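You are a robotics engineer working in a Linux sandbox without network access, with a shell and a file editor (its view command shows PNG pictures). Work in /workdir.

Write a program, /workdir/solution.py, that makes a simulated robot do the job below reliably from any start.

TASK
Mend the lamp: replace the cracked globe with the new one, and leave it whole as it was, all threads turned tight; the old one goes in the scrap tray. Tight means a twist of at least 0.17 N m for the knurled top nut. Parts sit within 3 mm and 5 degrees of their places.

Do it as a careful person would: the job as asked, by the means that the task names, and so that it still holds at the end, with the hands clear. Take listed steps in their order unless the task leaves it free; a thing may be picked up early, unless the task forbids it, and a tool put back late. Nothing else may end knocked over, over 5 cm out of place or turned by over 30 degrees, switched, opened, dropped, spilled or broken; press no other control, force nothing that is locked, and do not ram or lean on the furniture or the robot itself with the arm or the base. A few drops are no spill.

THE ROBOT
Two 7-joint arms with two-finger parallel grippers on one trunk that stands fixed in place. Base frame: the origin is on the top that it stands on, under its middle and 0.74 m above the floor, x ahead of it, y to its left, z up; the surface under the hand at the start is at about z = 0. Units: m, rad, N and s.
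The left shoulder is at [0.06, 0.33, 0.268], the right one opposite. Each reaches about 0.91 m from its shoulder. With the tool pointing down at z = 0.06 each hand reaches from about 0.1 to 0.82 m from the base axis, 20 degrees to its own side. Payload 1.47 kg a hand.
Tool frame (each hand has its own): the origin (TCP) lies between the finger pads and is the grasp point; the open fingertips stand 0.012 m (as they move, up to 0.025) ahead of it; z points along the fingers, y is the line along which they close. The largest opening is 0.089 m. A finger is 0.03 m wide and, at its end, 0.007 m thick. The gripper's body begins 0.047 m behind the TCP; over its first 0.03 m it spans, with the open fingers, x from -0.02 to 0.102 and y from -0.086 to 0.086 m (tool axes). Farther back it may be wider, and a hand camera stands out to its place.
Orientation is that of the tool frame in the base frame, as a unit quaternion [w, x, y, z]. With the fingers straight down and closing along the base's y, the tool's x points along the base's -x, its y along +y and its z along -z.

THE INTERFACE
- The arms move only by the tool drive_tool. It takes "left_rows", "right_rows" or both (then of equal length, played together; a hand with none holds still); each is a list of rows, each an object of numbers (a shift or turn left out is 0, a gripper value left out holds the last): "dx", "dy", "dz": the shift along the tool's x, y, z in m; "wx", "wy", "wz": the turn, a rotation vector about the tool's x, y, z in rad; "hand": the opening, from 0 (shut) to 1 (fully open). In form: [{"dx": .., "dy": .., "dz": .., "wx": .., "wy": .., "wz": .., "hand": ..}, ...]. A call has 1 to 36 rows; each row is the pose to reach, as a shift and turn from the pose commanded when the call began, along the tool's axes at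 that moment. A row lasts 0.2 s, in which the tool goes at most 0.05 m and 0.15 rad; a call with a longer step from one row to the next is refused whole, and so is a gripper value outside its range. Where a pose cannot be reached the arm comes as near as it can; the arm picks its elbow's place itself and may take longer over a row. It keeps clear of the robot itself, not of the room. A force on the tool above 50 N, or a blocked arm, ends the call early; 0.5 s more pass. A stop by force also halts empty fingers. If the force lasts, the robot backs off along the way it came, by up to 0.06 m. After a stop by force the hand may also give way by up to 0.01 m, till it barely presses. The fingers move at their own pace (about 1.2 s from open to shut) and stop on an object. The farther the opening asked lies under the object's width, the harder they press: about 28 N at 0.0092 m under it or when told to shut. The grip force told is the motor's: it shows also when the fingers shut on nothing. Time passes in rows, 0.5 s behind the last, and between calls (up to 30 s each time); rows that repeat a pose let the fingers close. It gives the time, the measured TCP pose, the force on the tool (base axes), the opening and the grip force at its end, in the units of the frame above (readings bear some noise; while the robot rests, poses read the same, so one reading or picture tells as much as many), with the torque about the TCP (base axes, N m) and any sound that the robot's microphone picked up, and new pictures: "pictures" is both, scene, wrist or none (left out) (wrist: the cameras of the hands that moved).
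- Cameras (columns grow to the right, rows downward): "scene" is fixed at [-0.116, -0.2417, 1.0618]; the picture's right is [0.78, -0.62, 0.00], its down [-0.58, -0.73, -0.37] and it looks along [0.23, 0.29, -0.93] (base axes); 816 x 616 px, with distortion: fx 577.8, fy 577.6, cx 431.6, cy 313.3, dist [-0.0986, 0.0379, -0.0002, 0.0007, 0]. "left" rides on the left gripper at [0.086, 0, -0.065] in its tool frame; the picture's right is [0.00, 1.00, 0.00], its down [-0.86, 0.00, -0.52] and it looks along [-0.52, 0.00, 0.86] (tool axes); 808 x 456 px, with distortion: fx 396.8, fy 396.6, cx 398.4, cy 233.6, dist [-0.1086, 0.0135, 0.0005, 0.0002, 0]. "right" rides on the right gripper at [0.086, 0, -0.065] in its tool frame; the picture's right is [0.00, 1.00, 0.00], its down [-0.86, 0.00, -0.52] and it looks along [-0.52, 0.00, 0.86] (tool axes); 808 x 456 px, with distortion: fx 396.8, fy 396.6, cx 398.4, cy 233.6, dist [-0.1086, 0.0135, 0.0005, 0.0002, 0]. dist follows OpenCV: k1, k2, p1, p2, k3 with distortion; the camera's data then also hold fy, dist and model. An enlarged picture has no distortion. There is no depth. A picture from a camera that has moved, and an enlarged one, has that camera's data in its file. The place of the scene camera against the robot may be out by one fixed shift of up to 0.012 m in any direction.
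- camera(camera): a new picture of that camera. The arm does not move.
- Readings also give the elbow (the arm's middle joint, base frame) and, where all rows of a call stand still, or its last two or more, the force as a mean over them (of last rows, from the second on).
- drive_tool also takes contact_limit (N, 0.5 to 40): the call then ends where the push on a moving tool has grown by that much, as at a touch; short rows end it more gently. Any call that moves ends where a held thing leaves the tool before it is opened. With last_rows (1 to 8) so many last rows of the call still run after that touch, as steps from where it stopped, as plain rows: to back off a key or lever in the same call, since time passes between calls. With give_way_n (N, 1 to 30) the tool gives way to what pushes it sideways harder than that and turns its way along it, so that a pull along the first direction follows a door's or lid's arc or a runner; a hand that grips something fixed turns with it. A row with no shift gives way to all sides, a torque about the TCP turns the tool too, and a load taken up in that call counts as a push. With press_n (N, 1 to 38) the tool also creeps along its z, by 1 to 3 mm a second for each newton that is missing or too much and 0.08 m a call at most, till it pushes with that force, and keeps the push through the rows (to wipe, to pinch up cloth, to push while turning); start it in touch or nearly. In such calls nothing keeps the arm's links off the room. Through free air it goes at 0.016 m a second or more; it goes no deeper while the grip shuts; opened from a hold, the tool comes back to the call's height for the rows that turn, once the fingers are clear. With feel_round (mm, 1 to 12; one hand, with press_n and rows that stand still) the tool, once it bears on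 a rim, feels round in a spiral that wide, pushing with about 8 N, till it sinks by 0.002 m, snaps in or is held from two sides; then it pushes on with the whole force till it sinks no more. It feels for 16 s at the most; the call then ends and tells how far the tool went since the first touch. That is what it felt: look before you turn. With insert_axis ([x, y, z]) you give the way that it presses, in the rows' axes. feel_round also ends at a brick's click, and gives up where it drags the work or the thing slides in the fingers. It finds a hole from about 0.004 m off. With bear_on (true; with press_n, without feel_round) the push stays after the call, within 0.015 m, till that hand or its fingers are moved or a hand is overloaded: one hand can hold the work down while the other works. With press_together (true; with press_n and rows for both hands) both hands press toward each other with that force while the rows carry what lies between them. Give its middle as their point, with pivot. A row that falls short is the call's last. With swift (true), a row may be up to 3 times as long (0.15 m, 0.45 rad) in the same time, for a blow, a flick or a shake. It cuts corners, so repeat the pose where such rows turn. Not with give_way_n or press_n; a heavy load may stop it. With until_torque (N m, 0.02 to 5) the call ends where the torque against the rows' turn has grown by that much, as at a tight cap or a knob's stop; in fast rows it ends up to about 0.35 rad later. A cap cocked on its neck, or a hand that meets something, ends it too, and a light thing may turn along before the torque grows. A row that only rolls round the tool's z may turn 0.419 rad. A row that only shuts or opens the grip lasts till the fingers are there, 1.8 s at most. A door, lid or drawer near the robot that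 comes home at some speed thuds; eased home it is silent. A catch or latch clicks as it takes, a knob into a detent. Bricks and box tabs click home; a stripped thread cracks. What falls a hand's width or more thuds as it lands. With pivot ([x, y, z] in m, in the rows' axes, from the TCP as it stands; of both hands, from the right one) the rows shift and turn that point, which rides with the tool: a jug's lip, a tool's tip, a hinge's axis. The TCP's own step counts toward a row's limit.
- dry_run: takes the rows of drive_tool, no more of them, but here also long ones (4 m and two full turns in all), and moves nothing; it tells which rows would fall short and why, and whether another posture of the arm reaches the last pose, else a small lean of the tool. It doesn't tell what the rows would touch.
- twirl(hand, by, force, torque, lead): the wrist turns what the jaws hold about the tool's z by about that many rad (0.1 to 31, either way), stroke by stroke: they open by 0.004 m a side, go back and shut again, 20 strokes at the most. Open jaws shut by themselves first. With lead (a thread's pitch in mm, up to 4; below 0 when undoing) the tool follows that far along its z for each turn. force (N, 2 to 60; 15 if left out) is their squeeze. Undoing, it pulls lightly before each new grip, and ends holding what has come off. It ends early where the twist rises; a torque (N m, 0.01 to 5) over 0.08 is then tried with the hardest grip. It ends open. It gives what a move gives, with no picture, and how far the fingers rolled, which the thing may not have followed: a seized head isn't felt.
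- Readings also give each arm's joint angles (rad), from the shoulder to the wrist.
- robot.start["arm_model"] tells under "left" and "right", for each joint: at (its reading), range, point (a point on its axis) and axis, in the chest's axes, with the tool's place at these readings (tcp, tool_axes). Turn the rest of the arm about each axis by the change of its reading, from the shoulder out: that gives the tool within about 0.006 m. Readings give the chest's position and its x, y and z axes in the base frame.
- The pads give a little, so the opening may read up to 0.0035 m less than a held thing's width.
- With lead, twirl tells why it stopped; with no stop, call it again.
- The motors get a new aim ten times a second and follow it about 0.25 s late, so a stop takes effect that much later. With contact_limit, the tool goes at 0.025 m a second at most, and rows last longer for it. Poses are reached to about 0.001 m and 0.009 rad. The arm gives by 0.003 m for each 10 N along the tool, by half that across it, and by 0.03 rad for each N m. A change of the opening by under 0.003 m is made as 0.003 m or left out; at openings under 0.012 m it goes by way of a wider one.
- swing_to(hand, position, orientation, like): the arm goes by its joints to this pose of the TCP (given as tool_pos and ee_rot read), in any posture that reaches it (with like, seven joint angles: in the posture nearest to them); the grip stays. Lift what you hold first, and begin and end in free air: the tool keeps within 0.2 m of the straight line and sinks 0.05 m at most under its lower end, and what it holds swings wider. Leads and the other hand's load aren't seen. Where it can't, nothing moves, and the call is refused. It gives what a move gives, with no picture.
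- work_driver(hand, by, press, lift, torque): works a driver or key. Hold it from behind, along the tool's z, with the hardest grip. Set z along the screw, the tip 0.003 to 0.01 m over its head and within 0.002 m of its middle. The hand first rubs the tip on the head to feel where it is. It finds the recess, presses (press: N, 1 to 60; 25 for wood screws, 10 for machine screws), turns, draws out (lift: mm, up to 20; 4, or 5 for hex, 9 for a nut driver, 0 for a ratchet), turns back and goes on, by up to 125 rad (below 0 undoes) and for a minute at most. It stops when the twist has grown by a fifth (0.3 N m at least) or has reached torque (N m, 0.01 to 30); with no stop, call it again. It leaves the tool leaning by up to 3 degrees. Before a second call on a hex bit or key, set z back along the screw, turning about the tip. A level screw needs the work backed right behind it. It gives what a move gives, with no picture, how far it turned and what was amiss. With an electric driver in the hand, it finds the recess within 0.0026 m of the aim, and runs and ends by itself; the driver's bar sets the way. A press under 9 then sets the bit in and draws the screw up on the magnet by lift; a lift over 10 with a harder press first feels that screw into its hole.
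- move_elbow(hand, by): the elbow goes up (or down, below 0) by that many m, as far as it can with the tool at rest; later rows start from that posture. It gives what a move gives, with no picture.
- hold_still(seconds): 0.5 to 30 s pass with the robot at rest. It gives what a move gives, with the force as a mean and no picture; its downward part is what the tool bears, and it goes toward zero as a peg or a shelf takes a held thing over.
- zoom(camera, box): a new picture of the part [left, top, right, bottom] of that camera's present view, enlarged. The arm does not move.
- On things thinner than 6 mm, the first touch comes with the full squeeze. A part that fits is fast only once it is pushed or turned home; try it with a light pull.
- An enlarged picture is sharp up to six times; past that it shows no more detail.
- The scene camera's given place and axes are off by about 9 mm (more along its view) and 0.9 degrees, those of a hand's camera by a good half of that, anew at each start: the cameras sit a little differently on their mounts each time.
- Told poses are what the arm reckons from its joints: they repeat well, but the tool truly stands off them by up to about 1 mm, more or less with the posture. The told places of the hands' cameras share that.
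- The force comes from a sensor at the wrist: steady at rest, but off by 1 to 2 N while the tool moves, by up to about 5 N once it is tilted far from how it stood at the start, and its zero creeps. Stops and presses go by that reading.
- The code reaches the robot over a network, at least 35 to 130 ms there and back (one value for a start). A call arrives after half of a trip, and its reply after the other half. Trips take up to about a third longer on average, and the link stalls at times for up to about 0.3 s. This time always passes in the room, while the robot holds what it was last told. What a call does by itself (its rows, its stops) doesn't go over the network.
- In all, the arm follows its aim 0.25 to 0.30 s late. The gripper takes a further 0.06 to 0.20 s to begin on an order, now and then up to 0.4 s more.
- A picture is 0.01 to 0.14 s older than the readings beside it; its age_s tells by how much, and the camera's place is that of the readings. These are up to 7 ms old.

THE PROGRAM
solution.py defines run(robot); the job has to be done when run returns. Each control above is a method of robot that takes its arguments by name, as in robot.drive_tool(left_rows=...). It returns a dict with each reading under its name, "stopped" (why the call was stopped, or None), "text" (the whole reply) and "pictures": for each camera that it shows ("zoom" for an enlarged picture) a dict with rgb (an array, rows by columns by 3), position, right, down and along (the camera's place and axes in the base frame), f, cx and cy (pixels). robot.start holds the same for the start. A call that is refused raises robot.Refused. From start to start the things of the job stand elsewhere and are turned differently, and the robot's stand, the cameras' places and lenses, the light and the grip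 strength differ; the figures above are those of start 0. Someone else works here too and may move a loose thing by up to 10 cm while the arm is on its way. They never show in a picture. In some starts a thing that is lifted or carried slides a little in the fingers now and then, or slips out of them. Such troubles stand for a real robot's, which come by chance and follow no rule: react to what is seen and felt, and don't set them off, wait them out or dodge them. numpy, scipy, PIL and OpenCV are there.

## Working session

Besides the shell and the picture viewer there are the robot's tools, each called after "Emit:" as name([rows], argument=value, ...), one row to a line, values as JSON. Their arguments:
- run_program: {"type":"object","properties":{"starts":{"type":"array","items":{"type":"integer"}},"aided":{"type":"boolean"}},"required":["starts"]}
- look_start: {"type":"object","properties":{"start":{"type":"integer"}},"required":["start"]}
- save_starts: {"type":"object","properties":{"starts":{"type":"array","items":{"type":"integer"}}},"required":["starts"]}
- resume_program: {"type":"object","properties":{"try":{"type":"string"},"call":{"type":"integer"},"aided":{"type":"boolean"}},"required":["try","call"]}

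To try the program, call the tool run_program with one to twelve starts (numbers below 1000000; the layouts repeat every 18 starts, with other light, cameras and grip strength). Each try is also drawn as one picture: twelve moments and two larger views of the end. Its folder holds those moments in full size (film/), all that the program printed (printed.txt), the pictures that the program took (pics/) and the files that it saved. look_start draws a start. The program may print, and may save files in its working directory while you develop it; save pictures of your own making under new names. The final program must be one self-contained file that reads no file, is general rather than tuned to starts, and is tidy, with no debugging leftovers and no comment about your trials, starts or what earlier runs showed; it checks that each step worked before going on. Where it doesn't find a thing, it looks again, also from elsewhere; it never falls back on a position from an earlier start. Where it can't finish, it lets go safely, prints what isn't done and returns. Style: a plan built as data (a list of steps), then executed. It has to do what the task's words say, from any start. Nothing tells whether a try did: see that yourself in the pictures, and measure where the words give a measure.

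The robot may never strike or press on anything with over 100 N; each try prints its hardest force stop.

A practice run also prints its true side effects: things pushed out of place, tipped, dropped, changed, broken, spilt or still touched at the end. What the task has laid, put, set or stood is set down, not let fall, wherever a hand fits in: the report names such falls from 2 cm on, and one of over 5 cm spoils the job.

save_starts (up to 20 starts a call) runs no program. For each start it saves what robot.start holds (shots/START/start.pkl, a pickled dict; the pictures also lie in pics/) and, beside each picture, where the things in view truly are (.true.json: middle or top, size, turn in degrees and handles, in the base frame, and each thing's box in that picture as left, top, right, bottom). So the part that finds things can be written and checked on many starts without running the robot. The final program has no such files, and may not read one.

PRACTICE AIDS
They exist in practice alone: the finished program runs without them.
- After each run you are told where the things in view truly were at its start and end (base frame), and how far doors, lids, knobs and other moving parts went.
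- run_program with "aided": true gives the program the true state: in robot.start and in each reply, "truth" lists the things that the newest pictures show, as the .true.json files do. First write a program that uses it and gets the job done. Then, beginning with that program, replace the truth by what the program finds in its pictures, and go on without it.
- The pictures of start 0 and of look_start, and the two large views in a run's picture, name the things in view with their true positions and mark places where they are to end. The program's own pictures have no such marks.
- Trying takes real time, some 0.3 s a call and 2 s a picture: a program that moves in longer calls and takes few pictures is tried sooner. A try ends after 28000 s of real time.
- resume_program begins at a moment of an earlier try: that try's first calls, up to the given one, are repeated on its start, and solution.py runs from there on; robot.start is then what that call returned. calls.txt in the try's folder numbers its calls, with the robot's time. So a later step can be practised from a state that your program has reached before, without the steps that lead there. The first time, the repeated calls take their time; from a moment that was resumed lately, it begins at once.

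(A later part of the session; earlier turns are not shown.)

```bash
cd /workdir && cat src/j_work.py
```

```text
PROBES = [(0, 0), *(0.0016 * CIRCLE[[0, 10, 7, 17, 13, 3]]), *(0.0032 * CIRCLE[[0, 10, 5, 15, 2, 12, 8, 18]])]
TIGHT, TIGHT_ENOUGH = 0.235, 0.19
STROKES = (4.0, 3.0, 2.0)
WHOLE_THREAD = 2 * np.pi * (THREAD_START - PARTS['top nut'].seat) / THREAD_PITCH


class Job(Workshop):
    """The steps of the plan. Each can be begun again after a trouble, and goes on from how things stand."""

    def __init__(self, robot):
        super().__init__(robot)
        self.undone, self.last_arm = 0.0, None

    # ---- steps

    def survey(self):
        for name in ('lamp', 'tray', 'new globe'):
            if name not in self.things:
                self.hunt(name, [view for _, view in self.views])
        self.map_room()
        if not self.mounts:
            station = min((self.lamp_station(arm, 'top nut') for arm in self.arms), key=lambda s: s.cost)
            self.travel(station)
            self.sight(station.arm, 'lamp')
        self.set_scene_camera()

    def carry(self, name, goal):
        arm = next((arm for arm in self.arms if arm.load == name), None)
        if arm is None:
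            station = self.station_to_take(name, goal)
            arm = self.last_arm = station.arm
            self.take(station, name)
        if goal == 'bench':
            return self.set_aside(arm)
        station = self.goal_station(arm, name, goal)
        if station.cost > 150 + self.goal_station(self.other(arm), name, goal).cost:
            self.set_aside(arm, self.other(arm))
            raise Moved(f'the {name} is handed over')
        self.travel(station)
        if goal == 'tray':
            self.put_in_tray(arm)
        else:
            self.put_on_lamp(station)

    def tighten(self):
        station = min((self.lamp_station(arm, 'top nut', 1) for arm in self.arms), key=self.reluctance)
        arm = station.arm
        self.travel(station)
        self.sight(arm, 'lamp')
        self.come_round(arm, 'top nut', self.nut_on_lamp())
        self.screw_down(station)

    def clear_hands(self):
        for arm in self.arms:
            self.rise(arm)

    # ---- choosing

    def reluctance(self, station):
        return station.cost + 10 * (station.arm.side not in self.mounts) + 12 * (station.arm is not self.last_arm)

    def hand_with(self, name):
        part = PARTS[name]
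        return np.vstack([finger_balls(part.opening), body_balls(part_at(name, part.grip * UP, -UP))])

    def lamp_station(self, arm, name, way=-1, coming_from=None):
        part = PARTS[name]
        least = max(ROD_TIP + part.grip + 0.012, 0.28)
        return self.station(arm, self.things['lamp'].foot, part.seat + part.grip,
                            [TRAVEL_HEIGHT, (TRAVEL_HEIGHT + least) / 2, least], 'lamp',
                            way * np.array(STROKES) if name == 'top nut' else [0.0], self.hand_with(name), coming_from)

    def bench_station(self, arm, name, foot, target, coming_from=None):
        return self.station(arm, foot, foot[2] + PARTS[name].grip, [TRAVEL_HEIGHT, 0.26, 0.18], target, [0.0],
                            self.hand_with(name), coming_from)

    def goal_station(self, arm, name, goal, coming_from=None):
        if goal == 'lamp':
            return self.lamp_station(arm, name, 1, coming_from)
        return self.bench_station(arm, name, self.things['tray'].foot + TRAY_FLOOR * UP, 'tray', coming_from)

    def station_to_take(self, name, goal):
        """Chooses the arm that takes a part, with an eye to where the part is to go."""
        stations = [self.lamp_station(arm, name) if name in self.stack
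                    else self.bench_station(arm, name, self.things[name].foot, name) for arm in self.arms]
        onward = np.zeros(2) if goal == 'bench' else np.array(
            [self.goal_station(s.arm, name, goal, s.postures[0]).cost for s in stations])
        onward = np.minimum(onward, onward[::-1] + 150)
        return stations[np.argmin([self.reluctance(station) for station in stations] + onward)]

    def free_spot(self, arm, next_arm):
        """A station over bare bench for the held part, near the lamp and in good reach of both arms named."""
        ground, lamp, name = GRID[:, :, 0], self.things['lamp'], arm.load
        clearance = [np.linalg.norm(ground - thing.foot * [1, 1, 0], axis=2) - thing.radius for thing in self.things.values()]
        spare = np.min([self.room.bare] + clearance, 0) - PARTS[name].solid.radius
        distance = np.linalg.norm(ground - lamp.foot, axis=2)
        costs = strain(spare, 0.055) + 30 * abs(distance - 0.19) + strain(self.room.trust, 0.1) + BLOCKED * (spare < 0.015)
        bulk = self.other(arm).bulk()[0]
        costs += 0.2 * strain(np.linalg.norm(ground[..., None, :2] - bulk[:, :2], axis=3).min(2), 0.3)
        for worker in {arm, next_arm}:
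            costs += 100 * np.maximum(abs(np.linalg.norm(ground - worker.chain.base, axis=2) - 0.45) - 0.1, 0)
        best = np.inf, None, None
        for _ in range(8):
            cell = np.unravel_index(costs.argmin(), costs.shape)
            if costs[cell] + 3 < best[0]:
                station = self.bench_station(arm, name, ground[cell], 'bench')
                cost = costs[cell] + station.cost
                if next_arm is not arm:
                    cost += self.bench_station(next_arm, name, ground[cell], 'bench').cost
                best = min(best, (cost, ground[cell], station), key=lambda choice: choice[0])
            costs[np.linalg.norm(ground - ground[cell], axis=2) < 0.06] += BLOCKED
        if best[0] >= BLOCKED:
            raise Trouble(f'there is no room for the {name}')
        return best[1:]

    def set_scene_camera(self):
        """Corrects the scene camera by the lamp, and places the tray and the new globe better with it."""
        view, lamp = self.look('scene'), self.things['lamp']
        seen = self.matches('lamp', [view], lamp.foot, 0.06)
        if seen:
            shift = view.pixels(seen[0].middle) - view.pixels(lamp.middle)
            self.mounts['scene'] = np.r_[0, 0, 0, shift[1] / view.f, -shift[0] / view.f, 0]
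        self.views.append(('scene', view))
        for camera, view in self.views:
            view.remount(self.mounts.get(camera))
        for name in ('tray', 'new globe'):
            seen = self.matches(name, [view for _, view in self.views], self.things[name].foot, 0.09)
            self.things[name] = seen[0] if seen else self.things[name]
        self.map_room()

    # ---- taking

    def take(self, station, name):
        arm, part, on_lamp = station.arm, PARTS[name], name in self.stack
        self.travel(station)
        top, home = arm.aim[0][2], 'lamp' if on_lamp else name
        self.sight(arm, home)
        arm.opening = part.opening
        arm.drive(self.things[home].foot + (on_lamp * part.seat + part.solid.height + 0.04) * UP)
        view = self.sight(arm, home)
        body = self.things[home]
        if on_lamp:
            body = self.nut_on_lamp() if name == 'top nut' else self.part_on_lamp(view, name, 0.001)
        self.come_round(arm, name, body)
        if on_lamp and name == 'top nut':
            self.unscrew(station)
        else:
            self.shut_on(arm, name)
            if on_lamp and not self.comes_free(arm, part.entry - part.seat + 0.005):
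                raise Trouble(f'the {name} does not come off')
        position, axes = arm.pose
        aside = 0 if on_lamp else axes[:, 0] * (axes[:2, 0] @ (body.foot - position)[:2])
        arm.hold(name, part_at(name, position + aside - part.grip * UP))
        if on_lamp:
            self.restack(self.stack[:-1])
        else:
            del self.things[name]
        arm.rise_to(top, step=0.03)

    def part_on_lamp(self, view, name, slack):
        lamp = self.things['lamp']
        expected = part_at(name, lamp.foot + PARTS[name].seat * UP)
        below = lamp_with(self.stack[:self.stack.index(name)], lamp.foot)
        body, _, found = fit([view], expected, [slack, slack, 0, 0, 0, 0], [below])
        return body if found > 0.4 else expected

    def nut_on_lamp(self):
        height = min(PARTS['top nut'].seat + THREAD_PITCH * self.undone / (2 * np.pi), THREAD_START)
        return part_at('top nut', self.things['lamp'].foot + height * UP)

    def come_round(self, arm, name, body):
        """Lowers the open fingers round a part."""
        arm.opening, grasp = PARTS[name].opening, body.foot + PARTS[name].grip * UP
        if arm.aim[0][2] > grasp[2] + 0.04 or np.linalg.norm((arm.aim[0] - grasp)[:2]) > 0.002:
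            arm.drive(grasp + 0.03 * UP)
        if arm.drive(grasp, step=0.005, contact_limit=5):
            raise Trouble(f'the fingers met something on their way round the {name}')

    def shut_on(self, arm, name):
        """Grips a part; returns the torque about the upright that was read just before."""
        zero = arm.reading('ft_torque')[2]
        arm.set_jaws(0.0)
        if abs(arm.width - PARTS[name].width) > 0.004:
            raise Trouble(f'the fingers did not shut on the {name}')
        return zero

    def comes_free(self, arm, way=0.012):
        """Pulls lightly at the gripped part, and goes back if the lamp holds it."""
        height = arm.pose[0][2]
        if not arm.rise_to(height + way, step=way / 10, contact_limit=7 + max(arm.reading('ft_force')[2], 0) / 2):
            return True
        arm.rise_to(height)
        return False

    # ---- the nut

    def regrip(self, arm, back):
        """Lets go of the nut, rolls back, looks where it now stands, and grips it anew."""
        arm.opening, grip = 0.036, PARTS['top nut'].grip * UP
        arm.roll(back, pauses=1, place=self.nut_on_lamp().foot + grip)
        lamp = self.things['lamp']
        raised = Body(lamp.solids[:-1] + [(NUT, self.nut_on_lamp().foot[2])], lamp.foot)
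        seen, _, found = fit([self.look(arm.side, lamp)], raised, 0.3 * ON_BENCH, (), FIRST_FIT[2:])
        if found > 0.4:
            self.things['lamp'] = lamp_with(self.stack, seen.foot)
        arm.drive(self.nut_on_lamp().foot + grip, step=0.001)
        return self.shut_on(arm, 'top nut')

    def unscrew(self, station):
        """Turns the nut till it is off. The hand presses down as it turns, so that the lamp does not turn along."""
        arm, stroke = station.arm, abs(station.roll)
        self.shut_on(arm, 'top nut')
        while self.undone < 1.5 * WHOLE_THREAD:
            if self.undone == 0:
                turn = 0.8
                arm.roll(-turn, step=0.05, pauses=3, press_n=8)
            else:
                turn = stroke
                arm.roll(-turn, step=0.3, pauses=1, press_n=4)
            self.undone += turn
            if self.undone > WHOLE_THREAD and self.comes_free(arm):
                self.undone = WHOLE_THREAD
                return
            self.regrip(arm, turn)
        raise Trouble('the top nut does not come off')

    def start_thread(self, station):
        """Turns the nut, which lies on the rod, till its thread holds."""
        arm = station.arm
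        arm.roll(station.roll, step=0.3, pauses=2, press_n=4, until_torque=0.08)
        if self.comes_free(arm):
            arm.hold(self.stack[-1], part_at('top nut', arm.pose[0] - PARTS['top nut'].grip * UP))
            self.restack(self.stack[:-1])
            raise Trouble('the thread did not take the top nut')
        self.undone -= station.roll

    def screw_down(self, station):
        """Runs the nut down in strokes, then draws it tight in small pressed steps, reading the twist."""
        arm, stroke = station.arm, station.roll
        zero = self.shut_on(arm, 'top nut')
        for _ in range(30):
            start, step = arm.aim[1], 0.3 if self.undone > stroke + 5 else 0.14
            stopped = arm.roll(stroke, step=step, pauses=2, press_n=6, until_torque=0.06)
            seated = stopped or arm.reading('ft_torque')[2] - zero > 0.07
            rolled = (roll_between(start, arm.aim[1]) + 1) % (2 * np.pi) - 1
            self.undone = max(self.undone - rolled, 0.0)
            zero = self.regrip(arm, -rolled)
            if seated:
                break
        twists = [0.0]
        while len(twists) < 14 and twists[-1] < TIGHT and (len(twists) < 5 or twists[-1] > twists[-4] + 0.01):
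            arm.roll(0.08, step=0.04, pauses=2, press_n=8)
            twists.append(arm.reading('ft_torque')[2] - zero)
        arm.set_jaws(PARTS['top nut'].opening)
        if max(twists) < TIGHT_ENOUGH:
            raise Trouble('the top nut is not tight')
        self.undone = 0.0

    # ---- putting

    def see_load(self, arm, view):
        """Measures how the part sits in the fingers."""
        thought, axes = arm.holding, arm.pose[1]
        body, _, found = fit([view], thought, [0.0005, 0.0015, 0.001, 0, 0, 0], (), FIRST_FIT[3:], axes=axes)
        slid, _, slid_found = fit([view], thought, [0.004, 0.0015, 0.006, 0.005, 0.06, 0], (), FIRST_FIT, axes=axes)
        change = max(np.linalg.norm(slid.foot - thought.foot) / 0.003, np.linalg.norm(slid.axis - thought.axis) / 0.03)
        if change > 1 and slid_found > found + 0.15:
            body, found = slid, slid_found
        if found > 0.35:
            arm.hold(arm.load, body)

    def bring_load(self, arm, foot, **options):
        """Moves the hand so that the held part stands upright with its foot there."""
        axes = arm.aim[1]
        lean = np.cross(axes @ arm.held.axis, UP)
        axes = turned(lean) @ axes if np.linalg.norm(lean) > 0.02 else axes
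        return arm.drive(foot + arm.held.height / 2 * UP - axes @ arm.held.middle, axes, **options)

    def lower_load(self, arm, foot, entry):
        """Lowers the held part till it touches; returns how far it then stands above the foot given."""
        if not self.bring_load(arm, np.r_[foot[:2], entry + 0.005], step=0.005, contact_limit=5):
            if not self.bring_load(arm, foot - 0.01 * UP, step=0.002, contact_limit=3.5):
                return -np.inf
        return arm.holding.foot[2] - foot[2]

    def stand_on(self, arm, foot, above):
        """Sets the held part down on a level place, coming from the height above."""
        name, top = arm.load, arm.aim[0][2]
        self.bring_load(arm, foot + above * UP)
        if not -0.008 < self.lower_load(arm, foot, foot[2]) < 0.012:
            raise Trouble(f'the {name} does not come to stand where it should')
        self.things[name], arm.load = part_at(name, np.r_[arm.holding.foot[:2], foot[2]]), None
        arm.set_jaws(PARTS[name].opening)
        arm.rise_to(top)

    def set_aside(self, arm, next_arm=None):
        spot, station = self.free_spot(arm, next_arm or arm)
        self.travel(station)
        self.see_load(arm, self.look(arm.side, arm.holding))
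        self.stand_on(arm, spot, 0.025)

    def put_in_tray(self, arm):
        view = self.look(arm.side, self.things['tray'])
        self.see_load(arm, view)
        self.sight(arm, 'tray', view)
        self.stand_on(arm, self.things['tray'].foot + TRAY_FLOOR * UP, 0.05)

    def put_on_lamp(self, station):
        arm, name = station.arm, station.arm.load
        part, top = PARTS[name], arm.aim[0][2]
        seat = THREAD_START if name == 'top nut' else part.seat
        hover = min(ROD_TIP + 0.02, top - part.grip)
        self.bring_load(arm, self.things['lamp'].foot + hover * UP - part.solid.radius * arm.aim[1][:, 0])
        view = self.look(arm.side, self.things['lamp'])
        self.see_load(arm, view)
        self.sight(arm, 'lamp', view)
        centre = self.things['lamp'].foot
        self.bring_load(arm, centre + hover * UP)
        for probe in PROBES:
            foot = centre + np.r_[probe, seat]
            if self.lower_load(arm, foot, part.entry) > part.leeway:
                arm.roll(0.0, pauses=9, press_n=6)
            if arm.holding.foot[2] - seat < part.leeway:
                break
            arm.rise_to(arm.pose[0][2] + 0.005)
        else:
            raise Trouble(f'the {name} does not go onto the lamp')
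        arm.load = None
        self.restack(self.stack + [name])
        if name == 'top nut':
            self.start_thread(station)
        arm.set_jaws(part.opening)
        arm.rise_to(top)

    # ---- after a trouble

    def recover(self, trouble):
        for arm in self.arms:
            if isinstance(trouble, Slipped) and arm.load and arm.width < 0.6 * PARTS[arm.load].width:
                self.things[arm.load], arm.load = part_at(arm.load, arm.holding.foot * [1, 1, 0]), None
            if not arm.load and arm.opening == 0:
                arm.set_jaws(min(arm.width + 0.02, FULL_OPENING))
            self.rise(arm)


PLAN = [
    ('find the lamp, the scrap tray and the new globe', Job.survey),
    ('unscrew the top nut and set it aside', Job.carry, 'top nut', 'bench'),
    ('set the cowl aside', Job.carry, 'cowl', 'bench'),
    ('set the shade aside', Job.carry, 'shade', 'bench'),
    ('put the cracked globe in the scrap tray', Job.carry, 'cracked globe', 'tray'),
    ('fit the new globe', Job.carry, 'new globe', 'lamp'),
    ('put the shade back', Job.carry, 'shade', 'lamp'),
    ('put the cowl back', Job.carry, 'cowl', 'lamp'),
    ('start the top nut on its thread', Job.carry, 'top nut', 'lamp'),
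    ('turn the top nut tight', Job.tighten),
    ('take the hands clear', Job.clear_hands),
]


def run(robot):
    job = Job(robot)
    for number, (title, step, *arguments) in enumerate(PLAN):
        for _ in range(8):
            try:
                step(job, *arguments)
                break
            except Trouble as trouble:
                print(f'{title}: {trouble}')
                job.recover(trouble)
        else:
            print('Not done:', '; '.join(entry[0] for entry in PLAN[number:]))
            return
    print('The lamp is mended.')
```

```bash
cd /workdir && cat src/i_job.py src/f_room.py; cat dev/dbg.py; cat dev/exp1.py; cat build.sh dev/log.sh
```

```text
# ---------------------------------------------------------------- the job

Station = namedtuple('Station', 'arm cost postures roll')
TRAVEL_HEIGHT = 0.34
FIRST_FIT = (30, 20, 12, 8, 5, 2.5, 2, 1.5, 1.5)
ON_BENCH = np.array([0.01, 0.01, 0, 0, 0, 0])


class Moved(Trouble):
    """A thing is not where it was thought to be, so the step is planned anew."""


class Workshop:
    """Knows where things are, looks at them, and brings a hand over them."""

    def __init__(self, robot):
        self.robot, self.readings = robot, dict(robot.start)
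        self.arms = [Arm(robot, self.readings, side) for side in ('left', 'right')]
        self.first_places = [place for arm in self.arms for place in (arm.chain.base, arm.pose[0])]
        self.first_bulk = np.vstack([arm.bulk()[0][:, :3] for arm in self.arms])
        self.stack, self.things, self.mounts = ['cracked globe', 'shade', 'cowl', 'top nut'], {}, {}
        self.views = [(camera, self.look(camera, picture=picture)) for camera, picture in robot.start['pictures'].items()]
        self.room = None

    def other(self, arm):
        return self.arms[arm is self.arms[0]]

    def restack(self, stack):
        self.stack, self.things['lamp'] = stack, lamp_with(stack, self.things['lamp'].foot)

    # ---- looking

    def look(self, camera, focus=None, picture=None):
        view = View(picture or self.robot.camera(camera=camera)['pictures'][camera], self.mounts.get(camera))
        within = np.inf if focus is None else view.depth(focus.middle)
        view.cover_balls(MAST[:, :3], MAST[:, 3], within)
        for arm in self.arms:
            bulk, link = arm.bulk()
            if arm.side == camera:
                view.cover_fingers(*arm.pose, arm.width, 0.002 if camera in self.mounts else 0.012)
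                bulk = bulk[link < 5]
            view.cover_balls(bulk[:, :3], bulk[:, 3] + 0.004, within)
        return view

    def map_room(self):
        self.room = Room([view for _, view in self.views], self.things.values(), self.first_places, self.first_bulk)

    def matches(self, name, views, centre, reach):
        """Places where the views show that thing, best first, leaving out those that another thing takes up."""
        centre = centre * [1, 1, 0]
        if name == 'tray':
            bodies = [Tray(centre, yaw) for yaw in np.linspace(0, np.pi, 4 if reach > 0.3 else 10, endpoint=False)]
        else:
            bodies = [lamp_with(self.stack, centre) if name == 'lamp' else part_at(name, centre)]
        taken = [self.things[other] for other in ('lamp', 'tray') if other in self.things and other != name]
        return [body for score, body in search(views, bodies, reach) if score > 0.2
                and all(np.linalg.norm((body.foot - other.foot)[:2]) > 0.065 for other in taken)]

    def hunt(self, name, views):
        """Searches the whole bench for a thing: in the views given, then from one lookout after another."""
        lookouts = itertools.product((0.0, -0.8, 0.8), self.arms)
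        while True:
            found = self.matches(name, views, np.array([0.3, 0, 0]), 0.75)
            if found:
                self.things[name] = found[0]
                return
            bearing, arm = next(lookouts, (None, None))
            if arm is None:
                raise Trouble(f'the {name} is nowhere to be seen')
            if self.room is None:
                self.map_room()
            place = arm.chain.base + 0.42 * np.array([np.cos(bearing), np.sin(bearing), 0])
            station = self.station(arm, place, 0.44, [0.45], None, [0.0])
            if station.cost < 60:
                self.travel(station)
                views = [self.look(arm.side), self.look('scene')]

    def sight(self, arm, name, view=None):
        """Finds a thing under the hand exactly, and says so if it has moved far."""
        thought = self.things[name]
        view = view or self.look(arm.side, thought)
        seen = self.make_out(arm, name, view)
        if seen is None:
            self.rise(arm)
            self.hunt(name, [self.look(camera) for camera in ('scene', 'left', 'right')])
            raise Moved(f'the {name} was not under the hand')
        self.things[name] = seen
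        if arm.side not in self.mounts and name != 'tray' and np.linalg.norm(seen.foot - thought.foot) < 0.06:
            self.calibrate(arm, name, view)
        if np.linalg.norm(self.things[name].foot - thought.foot) > 0.025:
            raise Moved(f'the {name} stands elsewhere')
        return view

    def make_out(self, arm, name, view):
        thought, hiding = self.things[name], [arm.holding] if arm.load else []
        if name == 'tray' or arm.side not in self.mounts:
            for body in hiding:
                view.cover_body(body)
            return next(iter(self.matches(name, [view], thought.foot, 0.15)), None)
        body, _, found = fit([view], thought, ON_BENCH, hiding, FIRST_FIT[2:])
        if found > 0.5:
            return body
        fits = [fit([view], match, ON_BENCH, hiding, FIRST_FIT[1:])
                for match in self.matches(name, [view], thought.foot, 0.15)[:3]]
        body, _, found = max(fits + [(body, None, found)], key=lambda result: result[2])
        return body if found > 0.3 else None

    def calibrate(self, arm, name, first_view):
        """Finds how the hand's camera is mounted, from looks at one thing with the hand rolled to and fro."""
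        thing, views, top, home = self.things[name], [first_view], arm.aim[0][2], arm.posture
        planner, low = self.planner(arm, alone=False), thing.foot[2] + thing.height + 0.05
        for height, way in ((max(low, top - 0.07), 1), (max(low, top - 0.17), -1)):
            place, posture = np.r_[thing.foot[:2], height], arm.posture[None]
            rolls = [way * angle for angle in (2.8, 2.1, 1.4, 0.7, 0, -0.7, -1.4, -2.1)]
            roll = min(rolls, key=lambda r: planner.glide(posture, place, r, name)[0][0] - 8 * min(abs(r), 2.1) - way * r)
            arm.drive(place, arm.aim[1] @ turned(roll * UP))
            views.append(self.look(arm.side, thing))
        arm.rise_to(top)
        arm.swing(home)
        thing, mount, found = fit(views, thing, 2 * ON_BENCH, (), FIRST_FIT, np.zeros(6))
        if found < 0.3:
            raise Trouble(f'the {name} does not show clearly')
        self.things[name], self.mounts[arm.side] = thing, mount
        self.views += [(arm.side, view) for view in views]
        for camera, view in self.views:
            view.remount(self.mounts.get(camera))
        self.map_room()

    # ---- getting there

    def planner(self, arm, alone=True, extra=None):
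        """A planner for the arm; alone, it reckons that the other arm will make way."""
        bulk, link = self.other(arm).bulk()
        return Planner(arm.chain, arm.extra_balls() if extra is None else extra, self.room, self.things,
                       np.vstack([MAST, bulk[link < 2] if alone else bulk]), arm.shunned)

    def station(self, arm, place, low, highs, target, rolls=(0.0,), extra=None, coming_from=None):
        """The best way for an arm to work over a place; the first of the heights and rolls are the ones liked best."""
        planner, best = self.planner(arm, extra=extra), Station(arm, np.inf, None, 0.0)
        posture = arm.posture if coming_from is None else coming_from
        for roll, high in itertools.product(rolls, highs):
            makeshift = 12 * abs(roll - rolls[0]) + 60 * (highs[0] - high)
            if makeshift < best.cost - 8:
                costs, postures = planner.stations(place, low, high, target, roll)
                costs += makeshift + duration(posture, postures[:, 0])
                if costs.min() < best.cost:
                    best = Station(arm, costs.min(), postures[costs.argmin()], roll)
        return best

    def travel(self, station):
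        """Brings the arm to the top of a station, the other arm making way if it has to."""
        arm, goal = station.arm, station.postures[0]
        if station.cost >= BLOCKED:
            raise Trouble('the place is out of reach')
        cost, route = self.planner(arm).route(arm.posture, goal)
        if cost >= BLOCKED:
            arm.shunned.append(goal)
            raise Trouble('no clear way was found')
        needed = np.vstack([np.linspace(a, b, 8) for a, b in zip(route, route[1:])] + [station.postures])
        centres, radii, _ = arm.chain.bulk(needed, arm.extra_balls())
        self.make_way(self.other(arm), centres.reshape(-1, 3), np.tile(radii, len(needed)))
        for posture in route[1:]:
            arm.swing(posture)

    def make_way(self, arm, needed, needed_radii):
        def gap(postures):
            centres, radii, link = arm.chain.bulk(postures, arm.extra_balls())
            far = link >= 2
            return np.array([ball_gap(row[far], radii[far], needed, needed_radii) for row in centres])

        present = gap(arm.posture[None])[0]
        if present > 0.05:
            return
        planner, chain = self.planner(arm, alone=False), arm.chain
        bearing, reach, height = np.array(list(itertools.product(np.arange(-2.6, 2.7, 0.2), (0.28, 0.42), (0.4, 0.55)))).T
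        postures = np.tile([0, -0.3, 0, 2, 0, 1.3, np.clip(arm.posture[6], -2.3, 2.3)], (len(bearing), 1))
        postures[:, 0] = chain.sense * bearing
        places = chain.base + np.c_[reach * np.cos(bearing), reach * np.sin(bearing), height]
        postures = chain.solve(postures, places, DOWNWARD, rounds=10, any_roll=True)[0]
        gaps = gap(postures)
        costs = planner.crowding(postures) + 2 * strain(gaps, 0.25) + BLOCKED * (gaps < 0.01) + duration(arm.posture, postures)
        for k in np.argsort(costs)[:5]:
            if 0.01 < present > gaps[k] - 0.01:
                return
            cost, route = planner.route(arm.posture, postures[k])
            if max(cost, costs[k]) < BLOCKED:
                for posture in route[1:]:
                    arm.swing(posture)
                return
        raise Trouble(f'the {arm.side} arm cannot make way')

    def rise(self, arm):
        """Takes the hand straight up, as far toward the height for travel as it can go."""
        place, planner = arm.aim[0], self.planner(arm, alone=False)
        for height in np.arange(TRAVEL_HEIGHT, place[2] + 0.01, -0.015):
            steps = planner.glide(arm.posture[None], np.r_[place[:2], height])[1]
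            if planner.awkwardness(steps[:, -1])[0] < 14 + planner.awkwardness(steps[:, 0])[0]:
                arm.rise_to(height)
                return

# ---------------------------------------------------------------- the room

CELL = 0.015
GRID = np.stack(np.meshgrid(*(np.arange(low, high, CELL) for low, high in ((-0.7, 1.1), (-1.2, 1.2), (0, 0.31))),
                            indexing='ij'), -1)


def field_at(field, points):
    index = np.moveaxis(points[..., :field.ndim] - GRID[0, 0, 0, :field.ndim], -1, 0) / CELL
    return ndimage.map_coordinates(field, index, order=1, mode='nearest')


def hull_of(points):
    """The cells of the ground that lie in the convex hull of the points."""
    index = np.round((points[:, 1::-1] - GRID[0, 0, 0, 1::-1]) / CELL).astype(np.int32)
    return cv2.fillConvexPoly(np.zeros(GRID.shape[:2], np.uint8), cv2.convexHull(index), 1) > 0


class Room:
    """What the pictures tell of the space over the bench: a ray that ends on wood has met nothing on its way.
    Walls are of wood too, so the ground is trusted only near the things, the places and the robot's points."""

    def __init__(self, views, things, places, robot):
        free, barred = np.zeros((2,) + GRID.shape[:3], bool)
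        for view in views:
            wood, clear = (view.colours[WOOD] > 0.5).astype(np.uint8), view.clear * view.roomy
            wood = cv2.morphologyEx(wood, cv2.MORPH_CLOSE, np.ones((7, 7), np.uint8)) * clear
            unknown = np.ones_like(wood)
            for thing in things:
                for _, points in thing.patches():
                    view.fill(unknown, points, 0)
            pixels, depth = view.pixels(GRID), view.depth(GRID)
            doubt = np.where(depth > 0.05, view.doubt * view.f / np.maximum(depth, 0.05), np.inf)
            inward = [view.sample(cv2.distanceTransform(mask, cv2.DIST_L2, 3), pixels)
                      for mask in (wood, clear - wood, unknown)]
            free |= inward[0] > 0.4 * doubt
            barred |= (inward[1] > 2) & (inward[2] > 1.5 * doubt)
        trusted = np.vstack([places] + [thing.foot for thing in things])
        beyond = [ndimage.distance_transform_edt(~hull_of(x)) * CELL for x in (trusted, np.vstack([trusted, robot]))]
        self.trust = np.maximum(0.16 - beyond[0], 0.08 - beyond[1])
        self.bare = ndimage.distance_transform_edt(free[..., 0]) * CELL - CELL / 2
        bench = hull_of(np.vstack([GRID[self.bare > 0.04][:, 0], trusted]))
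        clutter = barred & ~free
        clutter &= ndimage.binary_opening(clutter[..., 0] & bench, np.ones((3, 3)))[..., None]
        clutter[0, 0, 0] = True
        self.clutter = (ndimage.distance_transform_edt(~clutter) - ndimage.distance_transform_edt(clutter)) * CELL

    def gaps(self, points):
        """How far these points are from the clutter, and from the end of the trusted ground."""
        clutter = field_at(self.clutter, points) + np.maximum(points[..., 2] - GRID[0, 0, -1, 2], 0)
        return clutter, field_at(self.trust, points)


# ================================================================ DEV ONLY
import pickle, time, traceback
np.set_printoptions(precision=4, suppress=True, linewidth=200)
_S = {'n': 0, 'truth': {}, 'pic': 0, 't': 0}
def _v(x, k=1e3, p=1): return '[' + ' '.join(f'%.{p}f' % (k * a) for a in np.ravel(x)) + ']'
_short = {'new globe': 'new', 'lamp shade': 'shade', 'vent cowl': 'cowl', 'knurled top nut': 'nut', 'cracked globe': 'old', 'scrap tray': 'tray', 'lamp leaflet': 'leaf', 'lamp tank': 'tank'}
class _Proxy:
    def __init__(s, r): s.r = r; s.start = r.start; s.Refused = r.Refused; s.truth(r.start)
    def truth(s, rep):
        out = ''
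        for t in rep.get('truth') or []:
            if 'centre' not in t: continue
            n = _short.get(t['name'], t['name']); new = (t['centre'], t['yaw'], t['tilt']); old = _S['truth'].get(n)
            if old is None or np.abs(np.subtract(new[0], old[0])).max() > 0.0015 or abs(new[2] - old[2]) > 1 or (n in ('tank', 'tray', 'leaf') and abs(new[1] - old[1]) > 1):
                out += f' <{n} {_v(new[0], p=0)} y{new[1]:.0f} t{new[2]}>'; _S['truth'][n] = new
        return out
    def __getattr__(s, name):
        def f(**kw):
            try: rep = getattr(s.r, name)(**kw)
            except s.r.Refused as e: print('   REFUSED', name, e); raise
            _S['n'] += 1; _S['t'] = rep.get('time', _S['t']); _S['last'] = s.truth(rep)
            if name in ('camera', 'zoom'): print(f"  #{_S['n']} {name} {kw}{_S['last']}")
            return rep
        return f
_call = Arm.call
def _dcall(self, control, **kw):
    aim = self.aim if control == 'drive_tool' else (np.array(kw['position']), Rotation.from_quat(np.roll(kw['orientation'], -1)).as_matrix())
    try: return _call(self, control, **kw)
    finally:
        p, R = self.pose; rows = kw.get(self.side + '_rows')
        opt = {k[:7]: v for k, v in kw.items() if k in ('contact_limit', 'press_n', 'until_torque')}
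        extra = [l for l in self.readings['text'].split('\n') if any(w in l for w in ('sound', 'thud', 'click', 'crack', 'short', 'slid'))]
        print(f"  #{_S['n']} t{_S['t']:.0f} {self.side[0]} {'swing' if rows is None else 'rows%d wz%.2f' % (len(rows), rows[-1]['wz'])} {opt or ''} p{_v(p)} e{_v(p - aim[0])} r{_v(Rotation.from_matrix(R @ aim[1].T).as_rotvec(), p=0)} w{self.width * 1e3:.1f} F{_v(self.reading('ft_force'), 1)} T{self.reading('ft_torque')[2]:.2f} q{_v(self.posture, 1, 2)}"
              + (f" like{_v(kw['like'], 1, 2)}" if rows is None and np.abs(self.posture - kw['like']).max() > 0.05 else '') + (f" STOP {self.readings['stopped'][:150]}" if self.readings['stopped'] else '') + _S.get('last', ''), *extra)
Arm.call = _dcall
_fit = fit
_names = {id(TANK): 'lamp', id(NEW_GLOBE): 'new', id(OLD_GLOBE): 'old', id(SHADE): 'shade', id(COWL): 'cowl', id(NUT): 'nut', id(ROD): 'rod'}
def fit(views, body, slack, others=(), reaches=(8, 5, 2.5, 2, 1.5), mount=None, axes=np.eye(3)):
    out = _fit(views, body, slack, others, reaches, mount, axes)
    print(f"    fit {_names[id(body.solids[0][0])]} v{[getattr(v, 'number', 0) for v in views]} foot{_v(out[0].foot)} d{_v((out[0].middle - body.middle) @ axes)} tilt{_v(out[0].axis[:2], p=0)} found {out[2]:.2f}" + (f' mount{_v(out[1])}' if mount is not None else ''))
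    return out
_search = search
def search(views, bodies, reach):
    out = _search(views, bodies, reach)
    print(f"    search {type(bodies[0]).__name__ if isinstance(bodies[0], Tray) else _names[id(bodies[0].solids[0][0])]} v{[getattr(v, 'number', 0) for v in views]} {reach}:", *[f'{s:.2f}{_v(b.foot[:2], p=0)}' for s, b in out[:3]])
    return out
_look = Workshop.look
def _dlook(self, camera, focus=None, picture=None):
    picture = picture or self.robot.camera(camera=camera)['pictures'][camera]
    view = _look(self, camera, focus, picture); view.number = _S['pic']; _S['pic'] += 1
    pickle.dump(dict(picture=picture, camera=camera, mount=self.mounts.get(camera), clear=np.packbits(view.clear), roomy=np.packbits(view.roomy), stack=list(self.stack), call=_S['n'],
                     things={k: (b.foot, getattr(b, 'yaw', b.axis)) for k, b in self.things.items()}, truth=dict(_S['truth']),
                     arms={a.side: (a.pose, a.width, a.posture, a.load, a.load and (a.held.foot, a.held.axis)) for a in self.arms}), open(f'view_{view.number:03d}.pkl', 'wb'))
    return view
Workshop.look = _dlook
def _trace(cls, name):
    f = getattr(cls, name)
    def g(self, *a, **k):
        print(f' {name}', *[x if isinstance(x, str) else f'{x.arm.side} cost {x.cost:.1f} roll {x.roll}' if isinstance(x, Station) else x.side if isinstance(x, Arm) else '' for x in a])
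        return f(self, *a, **k)
    setattr(cls, name, g)
for _n in ('travel', 'hunt', 'calibrate', 'take', 'set_aside', 'put_in_tray', 'put_on_lamp', 'screw_down', 'unscrew', 'recover'): _trace(Job, _n)

import sys, types, os, copy
_mod = sys.modules['lampdev'] = types.ModuleType('lampdev')
for _c in (Job, Arm, Chain, Body, Tray, View, Room): _c.__module__ = 'lampdev'; setattr(_mod, _c.__name__, _c)
_solids = [TANK, GALLERY, ROD, NEW_GLOBE, OLD_GLOBE, SHADE, COWL, NUT]
class _P(pickle.Pickler):
    def persistent_id(s, o):
        if isinstance(o, _Proxy): return 'robot'
        if isinstance(o, Solid): return _solids.index(o)
def _dump(job, k):
    j = copy.copy(job); j.views = []
    for c, v in job.views:
        v = copy.copy(v); v.rgb = v.tones = None; v.colours = {WOOD: (v.colours[WOOD] > .5)}; j.views.append((c, v))
    job.readings.pop('pictures', None)
    _P(open(f'state_{k}_call{_S["n"]}.pkl', 'wb')).dump((j, _S, k))
def _wrap(k, step):
    def g(job, *a):
        if _S.get('step') != k:
            _S['step'] = k; print(f'==== step {k} {PLAN[k - _S.get("skip", 0)][0]} at call {_S["n"]}')
            if k: _dump(job, k)
        return step(job, *a)
    return g
PLAN[:] = [(e[0], _wrap(k, e[1])) + e[2:] for k, e in enumerate(PLAN)]
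_run = run
def run(robot):
    t = time.time(); proxy = _Proxy(robot)
    try:
        if 'arm_model' not in robot.start or robot.start['time'] > 0:
            class U(pickle.Unpickler):
                def persistent_load(s, i): return proxy if i == 'robot' else _solids[i]
            job, S, k = U(open(open('/workdir/dev/resume.txt').read().strip(), 'rb')).load()
            _S.update(S); _S['skip'] = k; _S['step'] = None; del PLAN[:k]
            Job.__new__ = lambda c, *a: job if a else object.__new__(c); Job.__init__ = lambda s, r: None
        _run(proxy)
    except Exception: print(traceback.format_exc())
    print('real', round(time.time() - t), 'cpu', round(time.process_time()), 'sim', _S['t'], 'pics', _S['pic'])

def _exp(job):
    station = min((job.lamp_station(arm, 'top nut', 1) for arm in job.arms), key=job.reluctance)
    arm = station.arm
    job.travel(station); job.sight(arm, 'lamp'); job.come_round(arm, 'top nut', job.nut_on_lamp()); job.regrip(arm, 0.0)
    def stroke(angle, step=0.3, **o):
        n = int(np.ceil(abs(angle) / step))
        arm.play(np.outer(np.arange(1, n + 1) / n, [0, 0, angle / 2 / np.pi * THREAD_PITCH, 0, 0, angle]), **o); job.undone -= angle
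    print('--- pieces, no press')
    for k in range(8): stroke(0.5)
    job.regrip(arm, -4.0)
    for name, o in (('plain', {}), ('give', dict(give_way_n=1.5)), ('give1', dict(give_way_n=1.0))):
        print('---', name)
        for k in range(2):
            stroke(4.0, **o); job.regrip(arm, -4.0)
PLAN[9] = ('exp', _exp)
#!/bin/sh
cd /workdir
cat src/*.py > final.py
if [ "$1" = final ]; then cp final.py solution.py; else cat final.py dev/dbg.py > solution.py; fi
python3 -m py_compile solution.py && wc -l solution.py
#!/bin/sh
sed 's/ q\[[^]]*\]//; s/stopped in row \([0-9]*\) ([a-z]* hand): the /row\1 /; s/on the tool changed by as much as was asked[^<]*//; s/ grew by the amount[^<]*//; s/ r\[[-0-9 ]\{5,9\}\]//' /workdir/runs/$1*/printed.txt | cut -c1-${2:-200}
```

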